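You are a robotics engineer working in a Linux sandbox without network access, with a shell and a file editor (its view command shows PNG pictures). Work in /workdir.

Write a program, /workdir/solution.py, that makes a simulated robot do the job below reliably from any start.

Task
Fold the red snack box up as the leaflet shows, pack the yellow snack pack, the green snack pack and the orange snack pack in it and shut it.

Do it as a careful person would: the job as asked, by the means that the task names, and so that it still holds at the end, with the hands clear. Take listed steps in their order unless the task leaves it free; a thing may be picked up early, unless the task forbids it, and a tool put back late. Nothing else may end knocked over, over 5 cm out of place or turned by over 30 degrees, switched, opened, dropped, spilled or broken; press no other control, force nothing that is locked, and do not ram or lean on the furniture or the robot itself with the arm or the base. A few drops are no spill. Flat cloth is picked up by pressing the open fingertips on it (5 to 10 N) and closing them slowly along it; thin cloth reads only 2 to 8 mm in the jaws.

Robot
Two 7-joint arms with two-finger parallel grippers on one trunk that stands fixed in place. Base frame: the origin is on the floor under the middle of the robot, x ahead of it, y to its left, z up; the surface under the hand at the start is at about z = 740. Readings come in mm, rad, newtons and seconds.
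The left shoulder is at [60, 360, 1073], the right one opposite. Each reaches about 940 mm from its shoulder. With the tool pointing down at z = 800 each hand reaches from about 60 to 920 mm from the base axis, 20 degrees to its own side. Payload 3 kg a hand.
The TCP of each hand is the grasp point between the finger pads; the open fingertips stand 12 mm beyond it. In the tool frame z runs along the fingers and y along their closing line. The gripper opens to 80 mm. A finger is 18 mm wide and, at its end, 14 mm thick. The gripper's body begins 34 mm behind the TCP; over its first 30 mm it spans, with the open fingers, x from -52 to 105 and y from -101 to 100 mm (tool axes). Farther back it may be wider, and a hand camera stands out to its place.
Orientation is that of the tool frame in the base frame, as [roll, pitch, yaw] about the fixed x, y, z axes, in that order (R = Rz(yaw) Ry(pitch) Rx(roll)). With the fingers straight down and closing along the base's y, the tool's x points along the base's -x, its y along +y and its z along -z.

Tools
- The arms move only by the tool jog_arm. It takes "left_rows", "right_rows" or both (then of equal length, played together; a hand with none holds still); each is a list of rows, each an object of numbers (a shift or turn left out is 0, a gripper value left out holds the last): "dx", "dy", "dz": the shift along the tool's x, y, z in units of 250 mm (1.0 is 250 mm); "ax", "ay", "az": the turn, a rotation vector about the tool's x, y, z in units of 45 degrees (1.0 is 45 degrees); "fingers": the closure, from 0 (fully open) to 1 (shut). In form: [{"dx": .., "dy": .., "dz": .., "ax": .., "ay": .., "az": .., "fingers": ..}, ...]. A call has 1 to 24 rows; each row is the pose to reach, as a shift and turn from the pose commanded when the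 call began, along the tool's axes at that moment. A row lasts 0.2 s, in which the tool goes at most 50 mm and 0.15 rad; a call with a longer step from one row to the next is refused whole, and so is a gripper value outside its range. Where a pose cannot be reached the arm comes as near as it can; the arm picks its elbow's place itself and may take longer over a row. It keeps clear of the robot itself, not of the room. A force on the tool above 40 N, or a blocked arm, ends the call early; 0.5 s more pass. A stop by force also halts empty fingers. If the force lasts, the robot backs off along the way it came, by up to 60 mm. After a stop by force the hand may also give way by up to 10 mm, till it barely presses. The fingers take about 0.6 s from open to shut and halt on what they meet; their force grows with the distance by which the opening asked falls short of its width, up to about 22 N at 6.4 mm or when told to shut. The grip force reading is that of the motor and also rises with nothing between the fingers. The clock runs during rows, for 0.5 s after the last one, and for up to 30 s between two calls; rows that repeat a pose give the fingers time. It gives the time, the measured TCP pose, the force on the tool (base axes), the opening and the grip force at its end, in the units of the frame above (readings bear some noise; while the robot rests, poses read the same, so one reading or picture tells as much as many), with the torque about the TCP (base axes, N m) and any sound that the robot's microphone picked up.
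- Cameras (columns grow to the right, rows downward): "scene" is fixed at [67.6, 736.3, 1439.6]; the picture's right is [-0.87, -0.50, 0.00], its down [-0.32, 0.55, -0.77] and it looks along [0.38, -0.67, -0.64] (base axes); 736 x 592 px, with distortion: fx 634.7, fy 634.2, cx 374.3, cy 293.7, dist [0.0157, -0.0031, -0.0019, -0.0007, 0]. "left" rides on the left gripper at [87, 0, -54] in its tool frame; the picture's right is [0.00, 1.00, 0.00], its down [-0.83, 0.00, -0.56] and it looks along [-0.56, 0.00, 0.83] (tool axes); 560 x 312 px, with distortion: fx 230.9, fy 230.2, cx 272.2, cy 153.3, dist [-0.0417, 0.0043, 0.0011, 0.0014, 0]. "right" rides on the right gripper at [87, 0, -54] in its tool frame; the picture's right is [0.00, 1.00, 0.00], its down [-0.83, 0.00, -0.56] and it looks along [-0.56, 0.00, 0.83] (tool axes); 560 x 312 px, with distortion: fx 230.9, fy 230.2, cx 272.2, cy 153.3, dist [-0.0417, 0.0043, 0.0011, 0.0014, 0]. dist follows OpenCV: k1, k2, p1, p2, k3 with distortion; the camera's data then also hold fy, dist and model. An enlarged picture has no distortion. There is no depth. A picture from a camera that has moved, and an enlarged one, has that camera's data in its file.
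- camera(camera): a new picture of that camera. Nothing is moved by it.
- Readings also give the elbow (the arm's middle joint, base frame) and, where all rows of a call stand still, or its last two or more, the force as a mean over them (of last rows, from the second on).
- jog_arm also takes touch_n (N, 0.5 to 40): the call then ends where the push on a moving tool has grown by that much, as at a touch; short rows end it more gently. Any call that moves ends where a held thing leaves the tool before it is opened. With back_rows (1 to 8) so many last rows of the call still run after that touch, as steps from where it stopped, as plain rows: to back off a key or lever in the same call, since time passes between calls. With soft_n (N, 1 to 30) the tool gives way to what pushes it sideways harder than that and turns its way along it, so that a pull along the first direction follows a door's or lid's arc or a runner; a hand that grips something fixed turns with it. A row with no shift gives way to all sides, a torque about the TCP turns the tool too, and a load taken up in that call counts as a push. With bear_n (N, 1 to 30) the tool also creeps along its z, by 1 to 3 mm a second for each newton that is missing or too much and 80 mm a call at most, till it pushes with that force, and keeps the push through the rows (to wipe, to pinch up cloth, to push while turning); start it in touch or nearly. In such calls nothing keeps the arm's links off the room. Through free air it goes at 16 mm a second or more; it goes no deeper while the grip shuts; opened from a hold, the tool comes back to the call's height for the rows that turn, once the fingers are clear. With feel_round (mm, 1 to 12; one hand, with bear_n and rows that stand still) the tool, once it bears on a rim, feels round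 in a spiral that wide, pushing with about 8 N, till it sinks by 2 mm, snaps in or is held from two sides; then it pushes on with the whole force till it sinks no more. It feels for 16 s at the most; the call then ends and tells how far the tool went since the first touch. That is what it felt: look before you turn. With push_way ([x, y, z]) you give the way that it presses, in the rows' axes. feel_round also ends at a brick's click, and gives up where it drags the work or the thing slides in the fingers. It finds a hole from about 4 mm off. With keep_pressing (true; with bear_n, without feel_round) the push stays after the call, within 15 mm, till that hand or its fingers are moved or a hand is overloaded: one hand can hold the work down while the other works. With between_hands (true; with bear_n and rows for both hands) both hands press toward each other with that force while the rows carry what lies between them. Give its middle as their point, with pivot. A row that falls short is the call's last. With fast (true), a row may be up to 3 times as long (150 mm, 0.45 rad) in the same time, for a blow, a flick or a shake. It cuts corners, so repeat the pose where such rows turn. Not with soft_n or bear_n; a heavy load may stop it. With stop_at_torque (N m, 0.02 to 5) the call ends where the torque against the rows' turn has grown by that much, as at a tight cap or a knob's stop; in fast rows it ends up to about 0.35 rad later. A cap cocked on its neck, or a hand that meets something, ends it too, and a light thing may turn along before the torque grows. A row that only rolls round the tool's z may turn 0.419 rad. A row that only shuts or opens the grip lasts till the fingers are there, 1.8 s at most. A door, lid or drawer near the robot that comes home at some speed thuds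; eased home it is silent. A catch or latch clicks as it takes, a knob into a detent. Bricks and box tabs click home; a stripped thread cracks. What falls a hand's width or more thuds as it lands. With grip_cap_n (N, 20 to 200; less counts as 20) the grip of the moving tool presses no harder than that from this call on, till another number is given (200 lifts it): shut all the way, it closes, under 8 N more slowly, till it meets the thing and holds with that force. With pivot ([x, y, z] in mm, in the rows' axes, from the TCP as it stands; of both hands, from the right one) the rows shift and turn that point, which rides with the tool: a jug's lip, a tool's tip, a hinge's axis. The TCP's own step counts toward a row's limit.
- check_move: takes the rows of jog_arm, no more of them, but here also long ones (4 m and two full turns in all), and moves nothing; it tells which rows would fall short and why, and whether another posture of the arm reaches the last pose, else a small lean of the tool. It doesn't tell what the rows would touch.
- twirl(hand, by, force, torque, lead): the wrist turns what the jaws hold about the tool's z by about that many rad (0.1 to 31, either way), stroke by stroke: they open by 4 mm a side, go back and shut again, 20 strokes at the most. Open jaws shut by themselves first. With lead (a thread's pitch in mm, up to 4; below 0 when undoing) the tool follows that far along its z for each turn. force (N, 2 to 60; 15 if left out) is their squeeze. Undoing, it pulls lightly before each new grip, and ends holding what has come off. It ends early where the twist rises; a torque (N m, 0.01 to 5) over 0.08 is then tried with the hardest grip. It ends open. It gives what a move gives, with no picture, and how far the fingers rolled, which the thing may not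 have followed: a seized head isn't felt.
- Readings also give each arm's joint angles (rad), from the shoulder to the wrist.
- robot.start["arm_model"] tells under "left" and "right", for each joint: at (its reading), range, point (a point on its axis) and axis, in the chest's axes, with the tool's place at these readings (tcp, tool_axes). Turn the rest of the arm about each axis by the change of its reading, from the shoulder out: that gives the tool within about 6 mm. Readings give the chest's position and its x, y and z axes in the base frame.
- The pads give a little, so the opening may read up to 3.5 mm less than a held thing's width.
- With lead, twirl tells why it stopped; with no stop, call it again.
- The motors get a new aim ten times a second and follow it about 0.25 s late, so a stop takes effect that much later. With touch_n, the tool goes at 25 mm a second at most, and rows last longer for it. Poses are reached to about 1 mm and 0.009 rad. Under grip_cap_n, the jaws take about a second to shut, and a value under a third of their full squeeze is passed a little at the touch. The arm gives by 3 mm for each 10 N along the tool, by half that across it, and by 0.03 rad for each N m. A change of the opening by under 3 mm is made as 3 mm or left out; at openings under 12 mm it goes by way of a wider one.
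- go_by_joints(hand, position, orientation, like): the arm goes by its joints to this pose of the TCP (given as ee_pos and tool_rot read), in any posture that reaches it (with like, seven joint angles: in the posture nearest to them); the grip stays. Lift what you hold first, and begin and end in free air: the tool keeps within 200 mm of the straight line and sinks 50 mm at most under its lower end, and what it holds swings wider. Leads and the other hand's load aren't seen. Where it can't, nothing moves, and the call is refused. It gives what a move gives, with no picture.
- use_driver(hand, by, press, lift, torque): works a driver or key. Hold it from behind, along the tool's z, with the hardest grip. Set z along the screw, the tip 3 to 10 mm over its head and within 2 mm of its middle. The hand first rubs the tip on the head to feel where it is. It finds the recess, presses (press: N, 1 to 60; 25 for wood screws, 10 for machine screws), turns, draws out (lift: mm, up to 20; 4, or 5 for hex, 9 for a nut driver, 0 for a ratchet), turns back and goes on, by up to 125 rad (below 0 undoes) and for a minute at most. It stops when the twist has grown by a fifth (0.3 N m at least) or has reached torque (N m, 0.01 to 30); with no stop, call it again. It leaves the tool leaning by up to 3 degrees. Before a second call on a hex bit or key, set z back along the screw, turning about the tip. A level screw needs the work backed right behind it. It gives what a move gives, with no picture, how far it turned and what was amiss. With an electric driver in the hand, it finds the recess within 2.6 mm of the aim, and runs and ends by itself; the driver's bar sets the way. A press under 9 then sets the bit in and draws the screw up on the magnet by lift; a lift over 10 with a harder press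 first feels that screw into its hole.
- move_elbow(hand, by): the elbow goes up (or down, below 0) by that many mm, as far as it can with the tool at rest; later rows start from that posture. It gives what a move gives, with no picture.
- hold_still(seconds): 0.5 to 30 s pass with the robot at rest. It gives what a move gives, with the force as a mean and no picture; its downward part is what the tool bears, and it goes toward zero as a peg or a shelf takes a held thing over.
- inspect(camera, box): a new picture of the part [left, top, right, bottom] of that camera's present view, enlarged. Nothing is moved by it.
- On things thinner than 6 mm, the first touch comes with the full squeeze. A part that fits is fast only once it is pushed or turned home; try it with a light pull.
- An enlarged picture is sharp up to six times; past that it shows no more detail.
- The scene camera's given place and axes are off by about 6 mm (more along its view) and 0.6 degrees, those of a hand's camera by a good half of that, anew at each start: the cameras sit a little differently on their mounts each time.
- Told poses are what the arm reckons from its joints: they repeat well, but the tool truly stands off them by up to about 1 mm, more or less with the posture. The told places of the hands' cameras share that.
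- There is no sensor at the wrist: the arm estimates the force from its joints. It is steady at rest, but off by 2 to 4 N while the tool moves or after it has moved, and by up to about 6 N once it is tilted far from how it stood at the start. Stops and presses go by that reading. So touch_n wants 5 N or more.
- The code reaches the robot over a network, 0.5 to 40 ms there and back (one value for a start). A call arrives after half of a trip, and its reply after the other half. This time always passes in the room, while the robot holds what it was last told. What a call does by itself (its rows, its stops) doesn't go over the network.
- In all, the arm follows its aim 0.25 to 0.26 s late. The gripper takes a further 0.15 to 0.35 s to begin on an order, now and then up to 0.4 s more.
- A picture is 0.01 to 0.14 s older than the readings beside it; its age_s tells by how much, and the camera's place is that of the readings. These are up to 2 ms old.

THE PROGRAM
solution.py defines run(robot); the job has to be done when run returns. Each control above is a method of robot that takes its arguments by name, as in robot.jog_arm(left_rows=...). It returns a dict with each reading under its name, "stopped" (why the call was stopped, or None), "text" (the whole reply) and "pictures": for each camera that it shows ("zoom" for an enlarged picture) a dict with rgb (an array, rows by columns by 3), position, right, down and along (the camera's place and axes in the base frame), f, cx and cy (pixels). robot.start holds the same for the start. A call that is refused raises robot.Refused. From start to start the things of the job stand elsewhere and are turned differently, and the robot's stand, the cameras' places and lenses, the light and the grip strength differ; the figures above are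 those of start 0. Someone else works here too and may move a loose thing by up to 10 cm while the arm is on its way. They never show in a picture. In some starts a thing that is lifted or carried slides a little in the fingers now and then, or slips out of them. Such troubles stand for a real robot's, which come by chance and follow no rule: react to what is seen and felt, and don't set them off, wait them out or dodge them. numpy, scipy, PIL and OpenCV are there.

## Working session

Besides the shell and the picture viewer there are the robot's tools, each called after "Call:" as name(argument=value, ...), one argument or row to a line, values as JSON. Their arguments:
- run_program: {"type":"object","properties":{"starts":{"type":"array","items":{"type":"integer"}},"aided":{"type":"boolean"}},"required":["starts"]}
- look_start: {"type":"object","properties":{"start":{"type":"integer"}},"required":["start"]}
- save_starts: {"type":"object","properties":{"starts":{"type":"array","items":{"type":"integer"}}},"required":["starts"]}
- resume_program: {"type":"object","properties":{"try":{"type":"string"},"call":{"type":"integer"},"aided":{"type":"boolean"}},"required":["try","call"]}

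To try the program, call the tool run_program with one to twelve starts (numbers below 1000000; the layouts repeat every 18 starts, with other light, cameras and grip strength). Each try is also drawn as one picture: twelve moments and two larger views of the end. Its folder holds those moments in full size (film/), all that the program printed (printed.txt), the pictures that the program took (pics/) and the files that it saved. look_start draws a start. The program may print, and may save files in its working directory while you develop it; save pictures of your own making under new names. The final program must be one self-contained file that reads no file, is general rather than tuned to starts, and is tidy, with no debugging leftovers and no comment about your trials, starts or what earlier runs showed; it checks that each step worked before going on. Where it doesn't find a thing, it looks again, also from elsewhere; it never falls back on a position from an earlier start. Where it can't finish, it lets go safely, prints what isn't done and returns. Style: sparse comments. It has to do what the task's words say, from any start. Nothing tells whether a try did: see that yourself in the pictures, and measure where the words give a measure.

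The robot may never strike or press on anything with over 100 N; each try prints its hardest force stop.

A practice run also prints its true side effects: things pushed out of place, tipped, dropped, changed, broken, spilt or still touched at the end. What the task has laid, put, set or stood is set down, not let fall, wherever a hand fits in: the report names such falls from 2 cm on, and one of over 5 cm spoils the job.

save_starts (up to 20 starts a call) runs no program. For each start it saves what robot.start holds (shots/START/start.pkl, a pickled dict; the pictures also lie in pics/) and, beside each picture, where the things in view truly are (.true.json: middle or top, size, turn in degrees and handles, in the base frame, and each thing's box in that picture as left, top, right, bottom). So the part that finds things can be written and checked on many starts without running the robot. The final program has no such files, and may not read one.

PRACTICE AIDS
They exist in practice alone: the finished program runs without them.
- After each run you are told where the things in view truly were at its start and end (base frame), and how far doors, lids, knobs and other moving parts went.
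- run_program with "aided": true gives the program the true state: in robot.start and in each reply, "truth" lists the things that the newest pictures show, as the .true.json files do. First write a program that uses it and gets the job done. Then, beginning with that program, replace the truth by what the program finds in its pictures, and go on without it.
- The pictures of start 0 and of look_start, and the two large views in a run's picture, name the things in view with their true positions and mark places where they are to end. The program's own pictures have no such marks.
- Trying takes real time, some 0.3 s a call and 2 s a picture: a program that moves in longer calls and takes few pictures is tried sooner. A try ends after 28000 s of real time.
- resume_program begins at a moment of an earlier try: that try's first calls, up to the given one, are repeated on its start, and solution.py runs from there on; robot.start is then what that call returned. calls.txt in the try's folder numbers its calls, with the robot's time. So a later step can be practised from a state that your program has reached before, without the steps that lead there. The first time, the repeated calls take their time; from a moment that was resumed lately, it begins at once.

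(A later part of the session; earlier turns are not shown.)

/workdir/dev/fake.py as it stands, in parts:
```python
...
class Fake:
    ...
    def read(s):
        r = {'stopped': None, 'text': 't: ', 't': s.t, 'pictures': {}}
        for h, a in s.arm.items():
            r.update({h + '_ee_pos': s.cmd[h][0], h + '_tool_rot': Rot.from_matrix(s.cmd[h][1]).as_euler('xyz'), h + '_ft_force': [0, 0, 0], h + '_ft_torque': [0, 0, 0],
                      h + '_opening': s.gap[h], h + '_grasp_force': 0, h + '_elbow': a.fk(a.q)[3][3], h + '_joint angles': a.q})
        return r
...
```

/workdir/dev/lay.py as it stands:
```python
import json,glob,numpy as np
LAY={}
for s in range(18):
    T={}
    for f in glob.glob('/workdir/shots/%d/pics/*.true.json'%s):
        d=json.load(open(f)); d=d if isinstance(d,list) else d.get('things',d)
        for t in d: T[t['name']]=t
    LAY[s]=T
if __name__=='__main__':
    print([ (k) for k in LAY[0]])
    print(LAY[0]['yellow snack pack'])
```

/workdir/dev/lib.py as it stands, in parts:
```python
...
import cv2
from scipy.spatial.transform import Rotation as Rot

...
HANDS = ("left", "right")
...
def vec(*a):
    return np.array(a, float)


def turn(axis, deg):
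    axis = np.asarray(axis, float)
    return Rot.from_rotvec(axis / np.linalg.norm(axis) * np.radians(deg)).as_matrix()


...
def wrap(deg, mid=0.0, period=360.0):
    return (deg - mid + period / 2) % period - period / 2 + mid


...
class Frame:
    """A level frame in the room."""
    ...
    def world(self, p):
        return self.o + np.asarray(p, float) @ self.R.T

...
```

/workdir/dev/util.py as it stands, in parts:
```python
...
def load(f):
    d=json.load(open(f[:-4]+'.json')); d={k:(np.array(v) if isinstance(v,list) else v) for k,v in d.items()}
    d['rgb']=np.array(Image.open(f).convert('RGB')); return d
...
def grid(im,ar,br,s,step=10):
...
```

View /tmp/m.png

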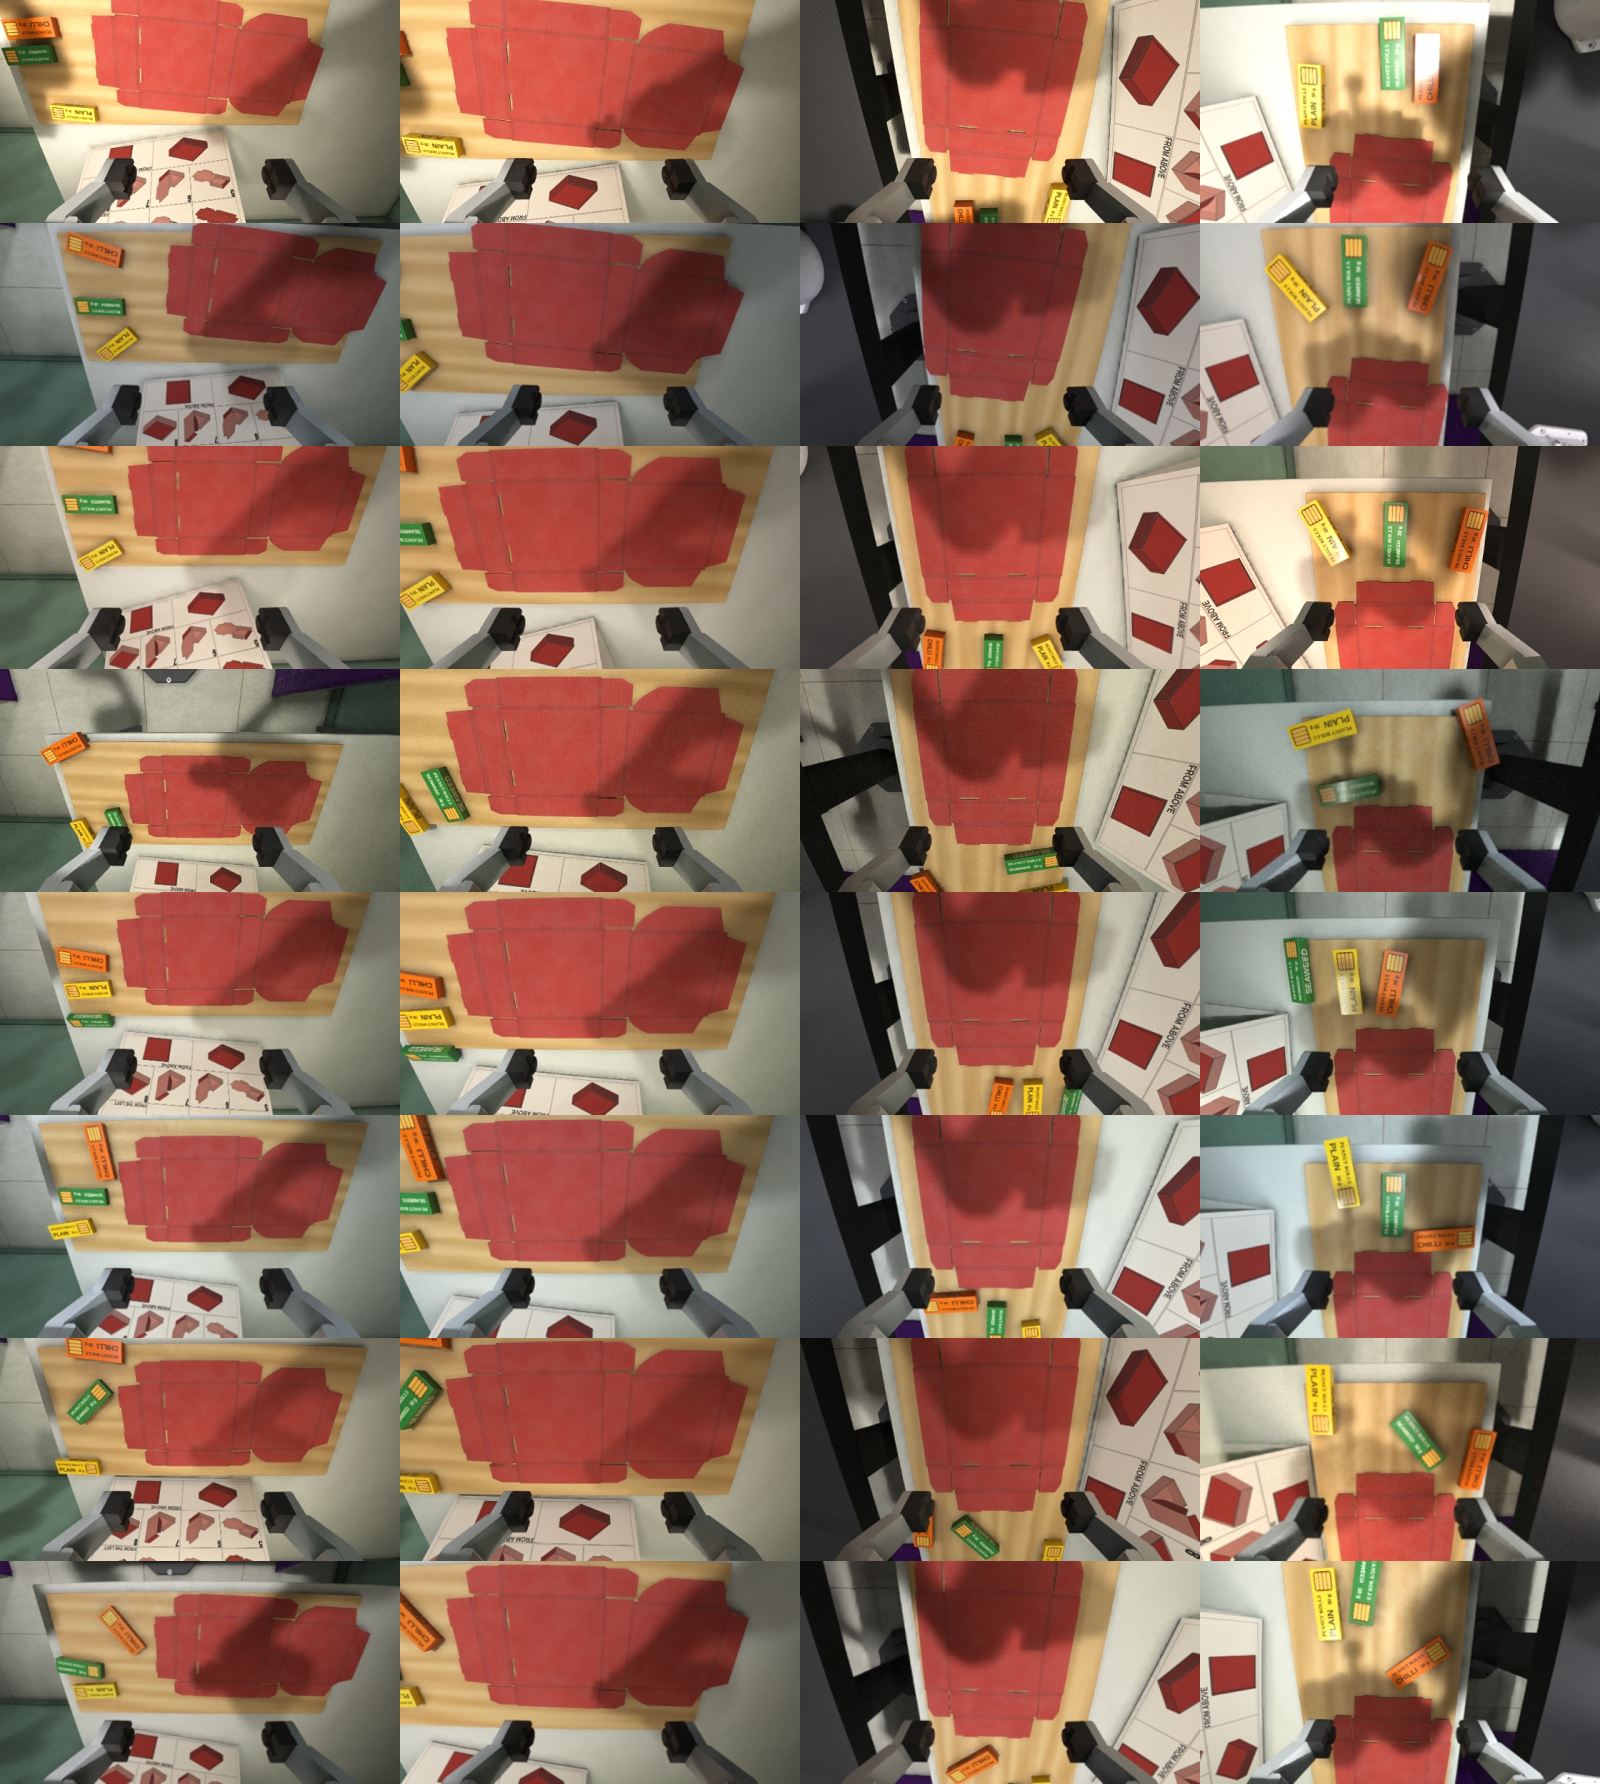

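```bash
cd /workdir/dev && cat > see.py <<'EOF'


# ---------------------------------------------------------------- seeing

LENS = vec(87, 0, -54)
FINE = 3


def mirrored(half):
    return half + [(-u, v) for u, v in half[::-1]]


# name: (parent, a point on the hinge, the way from the hinge, outline when flat)
PANELS = {
    "base": (None, (0, 0), (0, 1), mirrored([(86.5, -91.3), (86.5, 91.8)])),
    "front": ("base", (0, -91.3), (0, -1), mirrored([(87, -140), (87, -91.3)])),
    "rim": ("front", (0, -140), (0, -1), mirrored([(85, -147), (85, -140)])),
    "inner": ("rim", (0, -147), (0, -1), mirrored([(30, -194), (31, -196.5), (62, -196.5), (63, -194), (80, -194), (82.5, -147)])),
    "back": ("base", (0, 91.8), (0, 1), mirrored([(86, 91.8), (86, 140.8)])),
    "lid": ("back", (0, 140.8), (0, 1), mirrored([(82, 140.8), (82, 313.8)])),
    "flap": ("lid", (0, 313.8), (0, 1), mirrored([(76, 313.8), (65, 353)])),
}
END = {-1: "near", 1: "far"}
for su, end in END.items():
    for name, parent, hinge, way, outline in (
            ("side", "base", (86.5, 0), (1, 0), [(86.5, -90), (135, -90), (135, 90), (86.5, 90)]),
            ("front ear", end + " side", (0, -88.3), (0, -1), [(89, -148), (123, -148), (132, -129), (132, -88.3), (89, -88.3)]),
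            ("back ear", end + " side", (0, 88.5), (0, 1), [(89, 144), (123, 144), (132, 125), (132, 88.5), (89, 88.5)]),
            ("wing", "lid", (82, 0), (1, 0), [(82, 147), (121, 191), (121, 290), (82, 306)])):
        PANELS[end + " " + name] = (parent, (su * hinge[0], hinge[1]), (su * way[0], way[1]), [(su * u, v) for u, v in outline])


def beads(corners, step=5.0):
    """Points along a closed outline, its corners among them."""
    a = np.array(corners, float)
    return np.vstack([np.linspace(p, q, int(np.linalg.norm(q - p) / step) + 1, endpoint=False) for p, q in zip(a, np.roll(a, -1, 0))])


RIMS = {name: beads(panel[3]) for name, panel in PANELS.items()}


def box_faces(state, eye):
    """The outline, in the room, of the face that each panel turns to the eye."""
    placed = {None: (turn(Z, state["yaw"]), vec(state["x"], state["y"], state["z"] + 1.5))}
    faces = []
    for name, (parent, hinge, way, _) in PANELS.items():
        R, t = placed[parent]
        if state.get(name):
            bent, hinge = turn((way[1], -way[0], 0), state[name]), vec(*hinge, 0)
            R, t = R @ bent, t + R @ (hinge - bent @ hinge)
        placed[name] = R, t
        faces.append(RIMS[name] @ R[:, :2].T + t + 1.5 * R[:, 2] * np.sign((eye - t) @ R[:, 2]))
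    return faces


def signed_distance(mask):
    mask = mask.astype(np.uint8)
    depth = cv2.distanceTransform(mask, cv2.DIST_L2, 5) - cv2.distanceTransform(1 - mask, cv2.DIST_L2, 5)
    return (depth - 0.5 * np.sign(depth)) / FINE


def solid(mask):
    """The mask with its slits and holes filled."""
    mask = cv2.morphologyEx(mask.astype(np.uint8), cv2.MORPH_CLOSE, cv2.getStructuringElement(cv2.MORPH_ELLIPSE, (4 * FINE + 1,) * 2))
    return cv2.drawContours(mask, cv2.findContours(mask, cv2.RETR_EXTERNAL, cv2.CHAIN_APPROX_SIMPLE)[0], -1, 1, -1)


def sample(image, px):
    return map_coordinates(image, px.T[::-1], order=1, mode="nearest")


class View:
    """A hand camera's picture; mount is that camera's error (mm and degrees, in its own axes)."""

    def __init__(self, hand, picture, tool, mount):
        self.hand, self.c, self.mount = hand, picture, mount
        self.axes = np.array([picture[k] for k in ("right", "down", "along")], float).T
        rgb = cv2.GaussianBlur(picture["rgb"].astype(np.float32), (0, 0), 0.6)
        self.rgb = cv2.resize(rgb, None, fx=FINE, fy=FINE, interpolation=cv2.INTER_LINEAR)
        self.clear = np.zeros(self.rgb.shape[:2], np.uint8)
        self.clear[3 * FINE:-3 * FINE, 3 * FINE:-3 * FINE] = 1
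        for s in (-1, 1):
            finger = [(x, s * y, z) for x in (-15, 15) for y, z in ((35, 16), (59, 16), (35, -40), (80, -40))]
            cv2.fillConvexPoly(self.clear, cv2.convexHull(self.pixels(tool[0] + np.array(finger) @ tool[1].T, np.zeros(6)).astype(np.int32)), 0)
        r, g, b = cv2.split(self.rgb)
        self.red = solid((r - g - np.abs(g - b)) / (r + 10) > 0.27)
        self.depth = signed_distance(self.red)

    def eye(self, mount=None):
        mount = self.mount if mount is None else mount
        return self.c["position"] + self.axes @ mount[:3], self.axes @ Rot.from_rotvec(np.radians(mount[3:])).as_matrix()

    def pixels(self, points, mount=None):
        eye, axes = self.eye(mount)
        p = (points - eye) @ axes
        x, y = np.clip(p[:, :2] / np.maximum(p[:, 2:], 1), -2, 2).T
        k1, k2, p1, p2, k3 = self.c["dist"]
        rr = x * x + y * y
        k = 1 + rr * (k1 + rr * (k2 + rr * k3))
        u = self.c["cx"] + self.c["f"] * (x * k + 2 * p1 * x * y + p2 * (rr + 2 * x * x))
        v = self.c["cy"] + self.c["fy"] * (y * k + 2 * p2 * x * y + p1 * (rr + 2 * y * y))
        return (np.c_[u, v] + 0.5) * FINE - 0.5

    def draw(self, faces, mount=None):
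        mask = np.zeros_like(self.clear)
        for face in faces:
            cv2.fillPoly(mask, [np.round(self.pixels(face, mount) * 16).astype(np.int32)], 1, shift=4)
        return mask

    def mismatch(self, state):
        drawn = self.draw(box_faces(state, self.eye()[0]))
        return np.count_nonzero((drawn ^ self.red) & self.clear)


def fit_box(views, state, free, tune=()):
    """Fits the named values of the box's state, and the mounts of the cameras in `tune`, to the red outline.
    Returns the state and the share of its outline that is really there."""
    state = dict(state)
    mounts = {view.hand: view.mount for view in views}
    sure = np.tile([4, 4, 4, 0.4, 0.4, 0.4], len(tune))

    def outline(x):
        state.update(zip(free, x))
        mounts.update(zip(tune, x[len(free):].reshape(-1, 6)))
        return [box_faces(state, view.eye(mounts[view.hand])[0]) for view in views]

    def misses(x, keep):
        off = [sample(view.depth, view.pixels(np.vstack(faces)[k], mounts[view.hand])) for view, faces, k in zip(views, outline(x), keep)]
        return np.concatenate(off + [x[len(free):] / sure])

    x = np.concatenate([[state.get(name, 0.0) for name in free]] + [mounts[h] for h in tune])
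    for scale in (6, 2, 0.7):
        keep = []
        for view, faces in zip(views, outline(x)):
            px = view.pixels(np.vstack(faces), mounts[view.hand])
            drawn = signed_distance(solid(view.draw(faces, mounts[view.hand])))
            keep.append((sample(drawn, px) < 0.45) & (sample(view.clear, px) > 0))
        if sum(k.sum() for k in keep) < 40:
            return state, 0.0
        start = x
        result = least_squares(lambda d: misses(start + d - 1, keep), np.ones(len(x)), diff_step=0.02, loss="cauchy", f_scale=scale, x_scale="jac", max_nfev=25)
        x = start + result.x - 1
    off = misses(x, keep)[:sum(k.sum() for k in keep)]
    for view in views:
        view.mount[:] = mounts[view.hand]
    return state, float(np.mean(np.abs(off) < 1.5))
EOF
sed -i 's/^from scipy.spatial.transform import Rotation as Rot/from scipy.ndimage import map_coordinates\nfrom scipy.optimize import least_squares\nfrom scipy.spatial.transform import Rotation as Rot/' lib.py
cat > v1.py <<'EOF'
import pickle,time
for f in ('lib.py','see.py'): exec(open(f).read())
np.set_printoptions(precision=2)
def tfit(truth):
    # box pose from all flat parts' (rounded) middles
    return [t for t in truth if t['name']=='red snack box'][0]
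acc=[]
for s in (0,2,3,5,7,8,13,17):
    V=pickle.load(open('/workdir/runs/051_start%d/views.pkl'%s,'rb'))
    M={h:np.zeros(6) for h in HANDS}
    W={v['name']:View(v['hand'],v['cam'],v['pose'],M[v['hand']]) for v in V}
    t=tfit(V[1]['truth']); S=dict(x=t['centre'][0]+6,y=t['centre'][1]-5,z=752,yaw=t['yaw']+1.5)
    t0=time.time()
    S1,q1=fit_box([W['L0']],S,('x','y','yaw'))
    S2,q2=fit_box([W[k] for k in ('L0','L90','L180','R90','R180')],S1,('x','y','yaw'),HANDS)
    each=[fit_box([W[k]],S2,('x','y','yaw'))[0] for k in ('over','L0','L90','L180','R90','R180')]
    f=lambda S:'%.1f %.1f %.2f'%(S['x']-t['centre'][0],S['y']-t['centre'][1],S['yaw']-t['yaw'])
    print(s,'raw',f(S1),'%.2f'%q1,'| cal',f(S2),'%.2f'%q2,M['left'],M['right'],'%.1fs'%(time.time()-t0))
    print('     ',' | '.join('%.1f %.1f %.2f'%(e['x']-S2['x'],e['y']-S2['y'],e['yaw']-S2['yaw']) for e in each))
    F=Frame((S2['x'],S2['y'],755),S2['yaw'])
    U,Vv=np.meshgrid(np.arange(-150,150.1,.25),np.arange(-210,370,.25),indexing='ij')
    for k in ('L0','L180'):
        px=W[k].pixels(F.world(np.c_[U.ravel(),Vv.ravel(),0*U.ravel()])).astype(np.float32).reshape(*U.shape,2)
        acc.append(cv2.remap(W[k].rgb,px[...,0],px[...,1],cv2.INTER_LINEAR))
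im=np.median(acc,0).astype(np.uint8); np.save('/tmp/blank.npy',im)
for n,p in PANELS.items(): cv2.polylines(im,[np.array([((v+210)*4,(u+150)*4) for u,v in p[3]]).round().astype(np.int32)],True,(0,255,255),1)
cv2.imwrite('/tmp/m.png',im[...,::-1])
EOF
python3 v1.py
```

```text
0 raw -1.3 1.8 -0.59 0.92 | cal -0.3 0.6 -0.51 0.92 [-1.25  1.94  1.57  0.23  0.08 -0.19] [-4.84 -2.67  3.88 -0.25 -0.19 -0.31] 2.5s
      -1.0 -0.9 0.04 | -0.1 0.4 0.04 | -0.0 -0.1 -0.06 | -0.0 0.4 -0.00 | 0.4 -0.2 0.03 | -0.8 -1.4 0.05
2 raw 2.3 3.3 -1.00 0.92 | cal -0.5 0.1 -0.44 0.93 [-4.13 -1.28 -1.09  0.32  0.26 -0.56] [-0.84 -5.41 -1.68 -0.34  0.22 -0.11] 2.5s
      -0.3 -0.4 -0.01 | 0.0 0.1 0.06 | 0.1 0.0 -0.15 | -0.1 0.1 -0.02 | 0.1 -0.1 -0.05 | -0.3 -0.2 0.09
3 raw -5.9 -4.7 0.12 0.37 | cal -1.1 -0.6 0.24 0.93 [ 4.35  0.6   6.19 -0.14  0.22 -0.13] [ 0.11  0.64 -2.96  0.1   0.07 -0.14] 2.9s
      -1.2 -0.5 -0.10 | 0.0 0.3 0.03 | -0.1 0.4 0.01 | -0.1 0.2 0.01 | 0.4 -0.2 -0.06 | -0.2 -1.0 0.03
5 raw 1.8 -1.0 0.55 0.88 | cal 0.3 1.1 0.35 0.93 [ 4.16  1.04 -1.61  0.26 -0.28  0.04] [ 2.11 -0.81 -0.5  -0.05 -0.09  0.24] 2.5s
      -0.5 0.0 0.05 | -0.0 0.1 0.04 | 0.1 0.2 -0.00 | -0.1 0.2 -0.01 | 0.2 -0.2 -0.04 | -0.1 -0.4 0.00
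7 raw -1.9 1.0 0.13 0.90 | cal -0.4 0.4 0.04 0.93 [-0.59  0.71 -0.71 -0.18 -0.02 -0.01] [ 0.32 -1.49 -0.96 -0.15  0.04  0.06] 2.5s
      -0.5 -0.1 0.05 | -0.0 0.1 0.07 | 0.1 0.3 0.05 | -0.2 0.2 -0.04 | 0.2 -0.2 -0.06 | -0.1 -0.4 0.07
8 raw -2.3 0.8 -0.02 0.91 | cal 0.7 0.8 -0.29 0.93 [ 1.18  3.84  0.85  0.08 -0.13  0.22] [ 0.67  1.27 -5.22  0.16  0.33  0.12] 2.4s
      -0.4 -0.5 0.02 | 0.1 0.4 0.05 | -0.3 0.2 0.07 | -0.0 -0.0 -0.07 | 0.1 -0.0 -0.05 | -0.1 -0.3 0.09
13 raw -4.3 1.2 0.05 0.76 | cal 0.2 1.1 -0.15 0.93 [ 2.39  3.91  3.21  0.   -0.38  0.06] [ 3.32 -0.16  1.37 -0.18 -0.46  0.2 ] 2.4s
      -2.6 -1.0 -0.04 | 0.1 0.1 -0.03 | -0.3 1.1 0.01 | -0.1 -0.1 0.04 | 0.1 -0.1 0.02 | -0.0 -0.3 -0.02
17 raw -1.5 0.4 0.10 0.73 | cal 0.2 0.0 0.05 0.93 [-0.31  1.68  3.01  0.21 -0.08 -0.25] [-0.78 -1.55 -4.73  0.06  0.02 -0.4 ] 2.3s
      -0.1 -0.3 0.01 | 0.0 0.2 0.10 | 0.0 -0.2 -0.06 | -0.1 0.2 -0.08 | 0.2 -0.1 -0.01 | -0.1 -0.4 0.04
```

View /tmp/m.png

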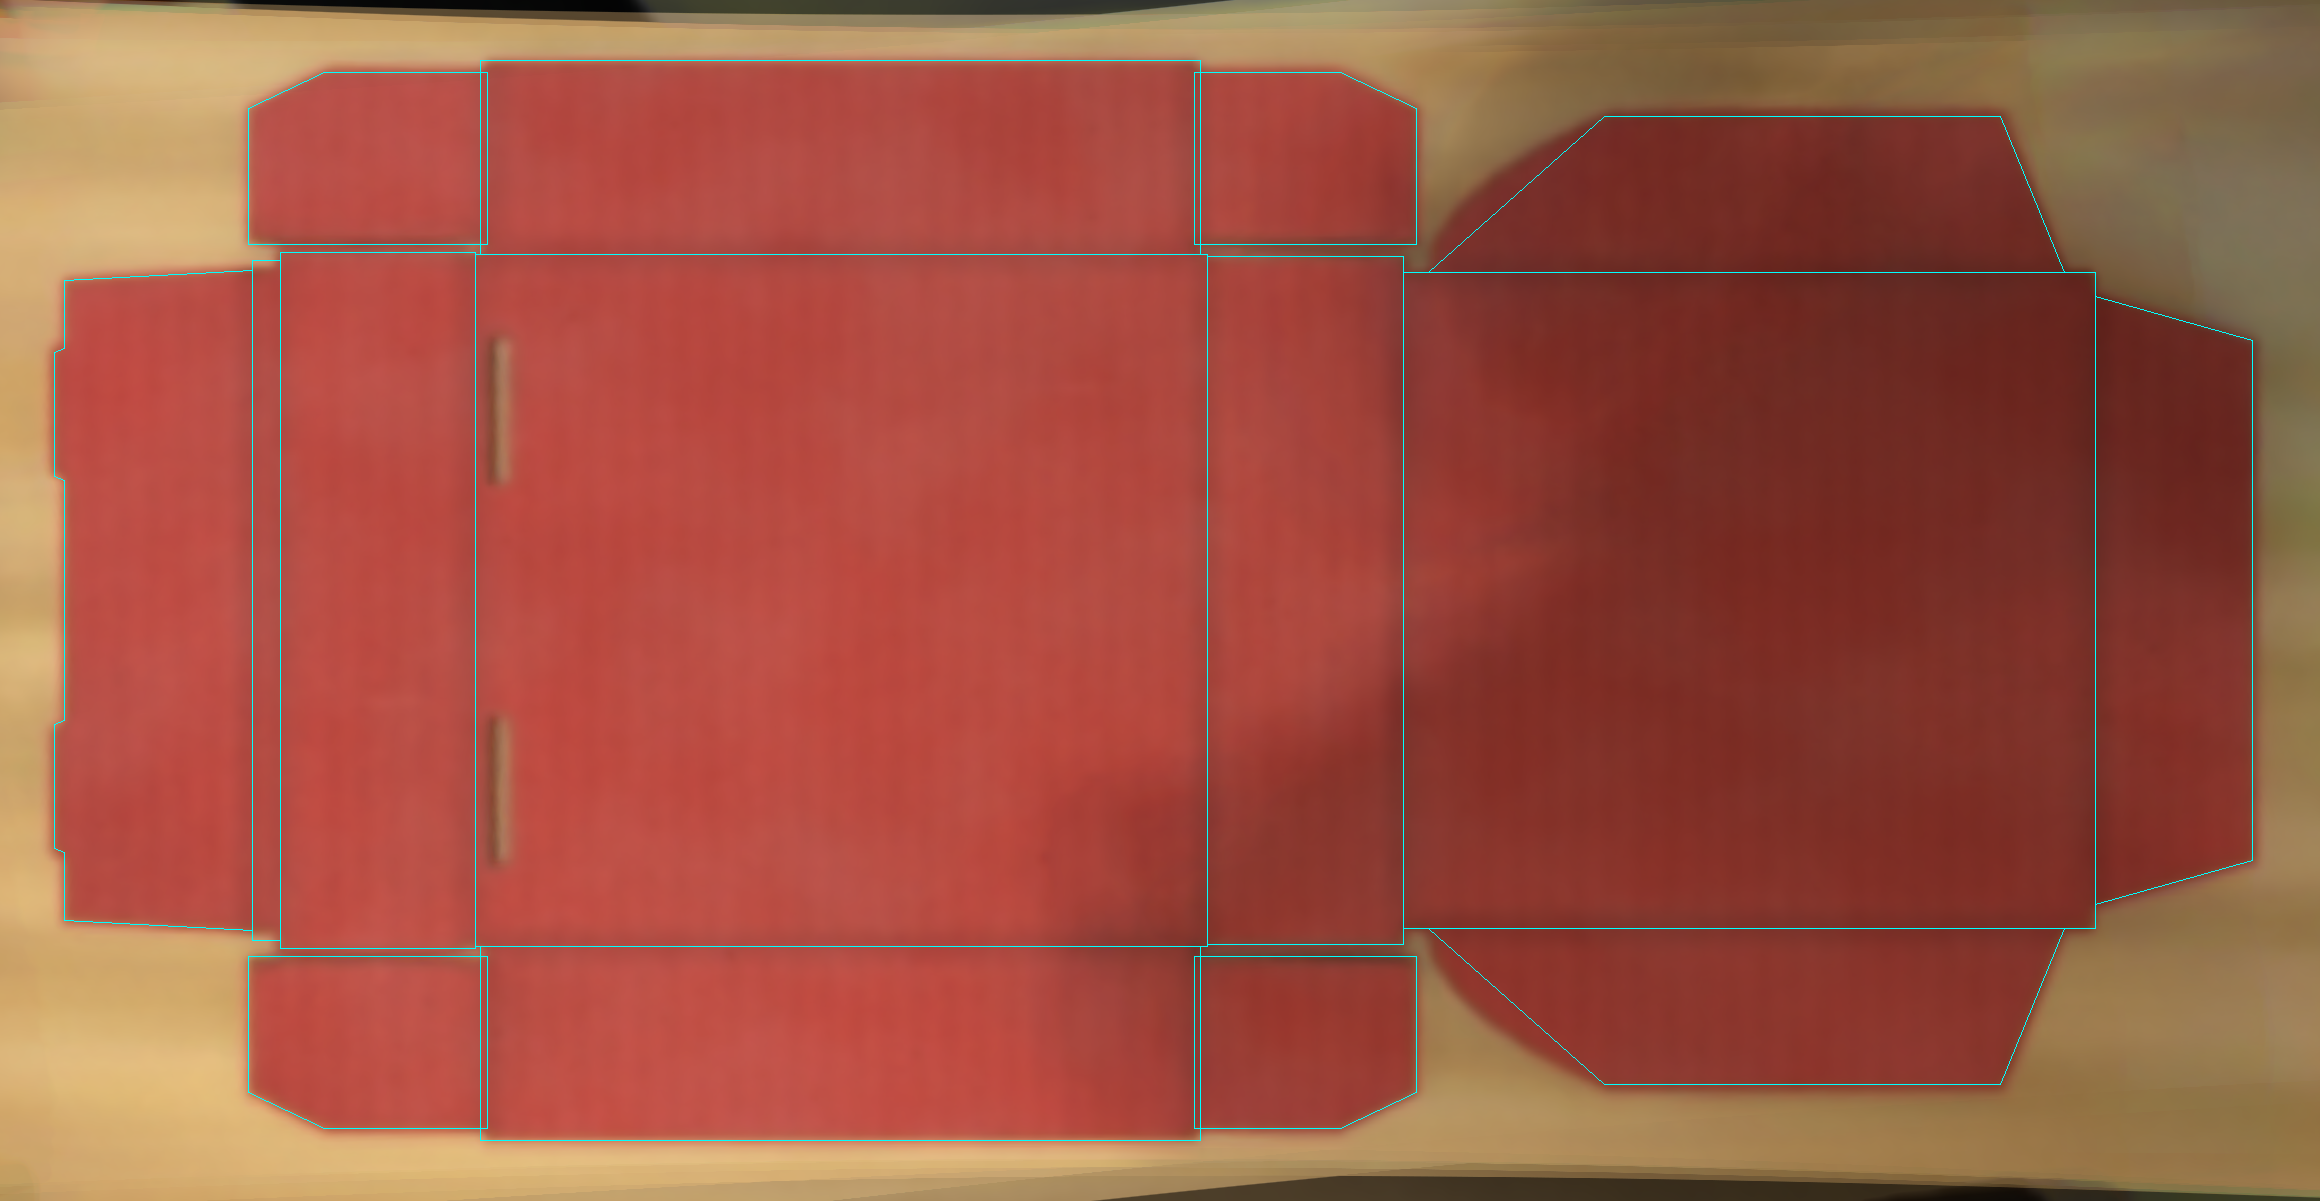

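```bash
cd /workdir/dev && python3 - <<'EOF'
s=open('see.py').read()
s=s.replace("[(82, 147), (121, 191), (121, 290), (82, 306)]","[(82, 147), (89, 148), (97, 153), (105, 162), (113, 175), (122, 192), (122, 290), (82, 307)]")
s=s.replace("mirrored([(85, -147), (85, -140)])","mirrored([(82.5, -147), (82.5, -140)])")
s=s.replace("(123, -148), (132, -129), (132, -88.3)","(123, -148), (132.5, -129), (132.5, -88.3)").replace("(123, 144), (132, 125), (132, 88.5)","(123, 144), (132.5, 125), (132.5, 88.5)")
open('see.py','w').write(s)
EOF
cat > v2.py <<'EOF'
import pickle,time
for f in ('lib.py','see.py'): exec(open(f).read())
np.set_printoptions(precision=2)
from lay import LAY
DATA={s:pickle.load(open('/workdir/runs/051_start%d/views.pkl'%s,'rb')) for s in (0,2,3,5,7,8,13,17)}
P={}
for s in range(18):
    P[s]={n:np.array(t['centre'][:2]) for n,t in LAY[s].items() if n.startswith('red snack box')}
    for v in DATA.get(s,[]): P[s].update({t['name']:np.array(t['centre'][:2]) for t in v['truth'] if t['name'].startswith('red snack box')})
names=sorted({n for s in P for n in P[s]})
pose={s:np.r_[P[s]['red snack box'],LAY[s]['red snack box']['yaw']] for s in P}
for it in range(20):
    L={n:np.mean([turn(Z,-pose[s][2])[:2,:2]@(P[s][n]-pose[s][:2]) for s in P if n in P[s]],0) for n in names}
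    L['red snack box']=np.zeros(2)
    for n in names:
        if 'left' in n: m=(L[n]*[-1,1]+L[n.replace('left','right')])/2; L[n]=m*[-1,1]; L[n.replace('left','right')]=m
        elif 'right' not in n: L[n][0]=0
    for s in P: pose[s]=least_squares(lambda x:np.concatenate([turn(Z,x[2])[:2,:2]@L[n]+x[:2]-P[s][n] for n in P[s]]),pose[s]).x
pickle.dump((pose,L),open('truepose.pkl','wb'))
if __name__=='__main__':
  for use in (('L0','L90','L180','R90','R180'),('over','L0','L90','L180','R90','R180','packs'),('over','L0','L90','L180')):
    E=[]
    for s,V in DATA.items():
        M={h:np.zeros(6) for h in HANDS}
        W={v['name']:View(v['hand'],v['cam'],v['pose'],M[v['hand']]) for v in V}
        t=pose[s]; S=dict(x=t[0]+6,y=t[1]-5,z=752,yaw=t[2]+1.5)
        S2,q2=fit_box([W[k] for k in use],S,('x','y','yaw'),HANDS if 'R90' in use else ('left',))
        E.append([S2['x']-t[0],S2['y']-t[1],S2['yaw']-t[2],q2])
    print(use); print(np.array(E).T)
EOF
python3 v2.py
```

```text
Traceback (most recent call last):
  File "/workdir/dev/v2.py", line 8, in <module>
    P[s]={n:np.array(t['centre'][:2]) for n,t in LAY[s].items() if n.startswith('red snack box')}
                     ~^^^^^^^^^^
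KeyError: 'centre'
```

```bash
cd /workdir/dev && sed -i "s/if n.startswith('red snack box')}/if n.startswith('red snack box') and 'centre' in t}/; s/if t\['name'\].startswith('red snack box')})/if t['name'].startswith('red snack box') and 'centre' in t})/" v2.py && python3 v2.py
```

```text
('L0', 'L90', 'L180', 'R90', 'R180')
[[ 0.08 -0.3  -0.58  0.19 -0.46  0.47  0.28  0.05]
 [ 0.12 -0.15 -0.04  0.85  0.22  0.96  1.33  0.74]
 [-0.06 -0.07  0.35 -0.16  0.06 -0.38 -0.07  0.1 ]
 [ 0.99  0.99  0.99  0.99  0.99  0.99  0.99  0.99]]
('over', 'L0', 'L90', 'L180', 'R90', 'R180', 'packs')
[[ 0.04 -0.38 -0.83  0.23 -0.5   0.53 -0.04  0.03]
 [-0.14 -0.16 -0.02  0.85  0.2   0.78  1.18  0.7 ]
 [-0.02 -0.11  0.16 -0.13  0.05 -0.27 -0.22  0.09]
 [ 0.99  0.99  0.99  0.99  0.99  0.98  0.99  0.99]]
('over', 'L0', 'L90', 'L180')
[[-0.29 -0.44 -1.19  0.33 -0.52  0.26 -1.    0.1 ]
 [ 0.24 -0.07  0.2   1.01  0.31  0.87  1.14  0.79]
 [-0.26 -0.16 -0.09 -0.04  0.04 -0.55 -1.01  0.16]
 [ 0.99  0.99  0.99  0.99  0.99  0.99  0.99  0.99]]
```

```bash
cd /workdir && sed -n '/^def run/,/^_inner/p' runs/035_start4/solution.py; cut -c1-150 runs/035_start4/printed.txt; grep -n "fold_sides" -A22 runs/025_start4/solution.py | head -40; cut -c1-120 runs/025_start4/printed.txt | head -24
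```

```text
def run(robot):
    b = Bot(robot)
    F = true_frame(b); h = "right"; U = -12
    P = lambda v, z, g: F.pose((U, v, z), 0, (0, 0), g)
    def rep(tag):
        st(b, "%s gap %.1f grip %.0f" % (tag, b.now["right_opening"], b.now["right_grasp_force"]), h, F)
    b.move(h, [P(-80, 9, 26)] * 2, 3); rep("low")
    for k in range(6):
        b.move(h, [P(-94 + max(b.now["right_opening"] - 6, 9) / 2, 9.5, 0)] * 5, 3); rep("pinch")
        if b.now["right_opening"] < 9.8: break
    b.move(h, [b.shifted(h, 0)] * 10, bear_n=22); rep("press " + b.now["text"][:50].replace("\\n", " "))
    snap(b, cam="right")
    b.move(h, [b.shifted(h, 0, 30)] * 3); rep("open")
    b.move(h, [b.shifted(h, 90 * Z, 30)]); rep("up")
    release(b, "left")
    b.go({"right": [F.pose((0, -300, 150), 0)], "left": [F.pose((-100, 400, 250), 0)]})
    snap(b, F.o, 200); st(b, "end")
low gap 26.6 grip 2 t=219 [-12.4 -80.8   8.3] F[-1.3 -0.3  4.3] box 464,84,753 y-2 t0 nS=90 fS=90 nFE=90 nBE=89 fBE=89 FW=89 WT=97 IW=62
pinch gap 20.0 grip 18 t=221 [-12.4 -83.5   8.3] F[-2.7  1.6  3.3] box 464,84,753 y-2 t0 nS=90 fS=90 nFE=90 nBE=89 fBE=89 FW=90 WT=79 IW=87
pinch gap 9.2 grip 21 t=223 [-12.3 -89.2   8.4] F[-0.3 -1.9  5.8] box 465,84,753 y-2 t0 nS=90 fS=90 nFE=90 nBE=89 fBE=89 FW=90 WT=72 IW=108
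press t: 225.9
left_ee_pos: [484.3, 210.4, 767.1]
left_t gap 9.2 grip 21 t=226 [-12.4 -88.8   7.5] F[-4.9 -7.6 23.1] box 465,84,753 y-2 t0 nS=90 fS=90 nFE=90 nBE=89 fBE=89 FW=90 WT=80 IW=101
open gap 30.3 grip 0 t=228 [-12.6 -89.    7.7] F[-0.5  1.2  0.6] box 465,84,753 y-2 t0 nS=90 fS=90 nFE=90 nBE=89 fBE=89 FW=90 WT=80 IW=99
up gap 30.3 grip 0 t=229 [-13.3 -87.2  89. ] F[-0.6 -1.  -1.4] box 465,84,753 y-2 t0 nS=90 nFE=90 nBE=89 fBE=89 FW=90 WT=80 IW=99
end t=237 box 465,84,753 y-2 t0 nS=90 fS=90 nFE=90 nBE=89 FW=90 WT=80 IW=99
269:def fold_sides(b):
270-    F = true_frame(b)
271-    b.move("left", [F.pose((50, 0, 100), -180, (20, 0), 80)])
272-    hold(b, "left", F.pose((50, 0, 5), -180, (20, 0), 80), 22)
273-    fold_panel(b, "right", true_frame(b).sub((-86.5, 0, 0), 0), 48.5, 168, "left")
274-    release(b, "left")
275-    F = true_frame(b)
276-    b.go({"left": [F.pose((120, 30, 100), -180, (20, 0), 0), F.pose((140, 30, 100), -90)], "right": [F.pose((-45, 0, 100), 0, (-15, 0), 80)]})
277-    hold(b, "right", F.pose((-45, 0, 4.5), 0, (-15, 0), 80), 22)
278-    fold_panel(b, "left", true_frame(b).sub((86.5, 0, 0), 180), 48.5, 168, "right")
279-    release(b, "right")
280-
281-
282-def fold_ear(b, h, F, su, sv, yaw, side=87, start=-30, top=145):
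283-    """su, sv: the corner's signs."""
284-    c, s = cs(side)
285-    up, inward = vec(su * c, 0, s), vec(-su * s, 0, c)
286-
287-    def at(a, gap, height=24, r=38):
288-        p = vec(su * 86.5, sv * 88.4, 1.5) + height * up + r * (sv * cs(a)[0] * Y + cs(a)[1] * inward)
289-        return F.pose(p, yaw + su * sv * a, (su * (90 - side), 0), gap)
290-    b.move(h, [at(start, 40, 80), at(start, 40)], 25)
291-    b.move(h, [at(start, 6)])
--
316:    fold_sides(b)
317-    if min(truth(b)[n]["now"] for n in ("left side", "right side")) < 75: return
318-    fold_ears(b)
319-    b.go({"right": [G.pose((0, -300, 150), 0)], "left": [G.pose((-100, 400, 250), 0)]})
320-    snap(b, G.o, 200); st(b, "end")
   elbow t=16 left swing 23 at [ 321.  332. 1267.]
in z0=-3.5 hold[-3.3  2.2 20. ] t=25 [-46.2   9.5  -2.8] F[-4.4 -0.6  1.3] box 460,81,753 y-2 t0 
up hold[ 0.8  0.3 21.5] t=27 [-26.8   9.5  33.1] F[-7.4  0.3 -2.4] box 463,81,753 y-2 t0 nS=46
115 hold[ 0.9 -0.1 21.4] t=30 [14.4  9.4 39. ] F[-6.9 -0.3 -0.6] box 463,81,753 y-2 t0 nS=106
   ! t=32.7 right off by [-2.1  1.7 12. ] F [-9.5 -7.9 24.8]
top T[-0.16, -0.53, -0.14] t=33 [37.  10.6 21.9] F[-9.5 -7.9 24.8] box 463,81,753 y-2 t0 nS=149 nFE=-32 nBE=-32
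held t=36 [39.3 10.5 18. ] F[-4.3 -3.6 17. ] box 463,81,753 y-2 t0 nS=156 nFE=-64 nBE=-58
rest t=39 box 463,81,753 y-2 t0 nS=89 nFE=-33 nBE=-30
in z0=0.5 hold[-4.5 -7.5 23. ] t=53 [-47.6   8.7   1.8] F[ 6.9 -2.1 -2.5] box 462,82,753 y-2 t0 nS=89 fS=3 nFE=-33 nBE=-
up hold[-4.4 -6.  22.8] t=56 [-28.8   8.   37.3] F[ 8.1 -0.1  2.7] box 462,83,753 y-2 t0 nS=89 fS=51 nFE=-33 nBE=-30
115 hold[-4.3 -5.9 22.9] t=59 [14.8  8.3 38.5] F[ 3.5 -0.6  1.8] box 462,83,753 y-2 t0 nS=89 fS=113 nFE=-33 nBE=-30
   ! t=61.6 left off by [ 5.3 -0.3 13. ] F [ 0.8  3.5 28.5]
top T[-0.09, 0.04, -0.09] t=62 [33.8  9.2 22.7] F[ 0.8  3.5 28.5] box 462,83,753 y-2 t0 nS=89 fS=150 nFE=-33 fFE=-34 nBE
held t=65 [36.   8.9 18.7] F[-0.8  2.3 21.6] box 462,83,753 y-2 t0 nS=89 fS=156 nFE=-33 fFE=-57 nBE=-30 fBE=-64
rest t=68 box 462,83,753 y-2 t0 nS=89 fS=89 nFE=-33 fFE=-29 nBE=-30 fBE=-33
   elbow t=73 left swing -1 at [ 131.  346. 1391.]
ear 90 t=84 [-49.4 -88.   27.4] F[-0.5 -1.3 -1. ] box 462,83,754 y-2 t0 nS=87 nFE=89 fBE=-33
   elbow t=86 right swing 21 at [ 266. -270. 1310.]
ear top t=86 [-65.9 -56.5  26.8] F[ 1.  -1.1  0.5] box 462,83,753 y-2 t0 nS=82 nFE=142 nBE=-30 fBE=-33
ear rest t=91 box 462,83,753 y-2 t0 nS=81 nFE=73 nBE=-30 fBE=-33
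   elbow t=98 right swing -5 at [ 235. -201. 1299.]
ear 90 t=98 [ 50.3 -88.4  27.7] F[-0.2 -1.3  0.4] box 463,82,754 y-2 t0 fS=87 nFE=73 fFE=88
ear top t=100 [ 66.5 -57.2  26.7] F[-1.  -2.3 -0.4] box 463,82,753 y-2 t0 fS=82 fFE=141 nBE=-30 fBE=-33
ear rest t=105 box 463,82,753 y-2 t0 fS=82 nFE=73 fFE=72 nBE=-30 fBE=-33
```

```bash
cd /workdir/dev && cat > v3.py <<'EOF'
import pickle,time
for f in ('lib.py','see.py'): exec(open(f).read())
from lay import LAY
import matplotlib; matplotlib.use('Agg'); import matplotlib.pyplot as plt
fig,ax=plt.subplots(4,4,figsize=(16,12)); ax=ax.ravel(); k=0
for s in (0,2,3,5,7,8,13,17):
    V=pickle.load(open('/workdir/runs/051_start%d/views.pkl'%s,'rb'))
    for v in V:
        if v['name'] not in ('packs','R180'): continue
        W=View(v['hand'],v['cam'],v['pose'],np.zeros(6)); hsv=cv2.cvtColor(W.rgb/255,cv2.COLOR_RGB2HSV); used=np.zeros_like(W.clear)
        def put(m,c):
            p=hsv[(m&W.clear)>0]; p=p[np.random.permutation(len(p))[:1500]]; ax[k].scatter(wrap(p[:,0],120),p[:,1],s=1,c=c)
        for n,c in (('yellow','y'),('green','g'),('orange','darkorange')):
            t=LAY[s][n+' snack pack']; P=Frame(t['centre'],t['yaw'])
            put(W.draw([P.world([(55*a,16*b_,10) for a,b_ in ((1,1),(1,-1),(-1,-1),(-1,1))])]),c)
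            used|=W.draw([P.world([(75*a,36*b_,0) for a,b_ in ((1,1),(1,-1),(-1,-1),(-1,1))])])
        t=LAY[s]['red snack box']; P=Frame(t['centre'],t['yaw'])
        put(W.draw([P.world([(-90,-205,0),(90,-205,0),(90,-350,0),(-90,-350,0)])])&(1-used),'k')
        put(W.draw([P.world([(-70,-180,0),(70,-180,0),(70,-100,0),(-70,-100,0)])]),'r')
        ax[k].set_xlim(-20,180); ax[k].set_ylim(0,1); ax[k].set_title('%d %s'%(s,v['name'])); ax[k].grid(); k+=1
plt.tight_layout(); plt.savefig('/tmp/m.png',dpi=90)
EOF
python3 v3.py; grep -h -o '"stopped": "[^"]*"' /workdir/runs/03*/calls.txt | sort | uniq -c | head; head -c 600 /workdir/runs/038_start4/calls.txt
```

```text
1 3.1 s jog_arm
2 4.7 s jog_arm
3 6.1 s jog_arm
4 8.0 s jog_arm
5 8.9 s jog_arm
6 9.0 s inspect
7 14.3 s jog_arm
8 15.0 s jog_arm
9 16.2 s jog_arm
10 17.6 s jog_arm
11 19.1 s jog_arm
12 21.5 s jog_arm
13 23.0 s jog_arm
14 24.7 s jog_arm
15 27.4 s jog_arm
16 30.3 s jog_arm
17 32.7 s jog_arm
18 36.2 s hold_still
19 39.3 s jog_arm
20 40.4 s jog_arm
21 44.1 s jog_arm
22 45.3 s jog_arm
23 46.8 s jog_arm
24 48.3 s jog_arm
25 49.6 s jog_arm
26 51.1 s jog_arm
27 52.9 s jog_arm
28 55.6 s jog_arm
29 59.3 s jog_arm
30 61.6 s jog_arm
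31 65.2 s hold_still
32 68.3 s jog_arm
33 69.4 s jog_arm
34 72.5 s jog_aTraceback (most recent call last):
  File "/workdir/dev/v3.py", line 4, in <module>
    import matplotlib; matplotlib.use('Agg'); import matplotlib.pyplot as plt
    ^^^^^^^^^^^^^^^^^
ModuleNotFoundError: No module named 'matplotlib'
```

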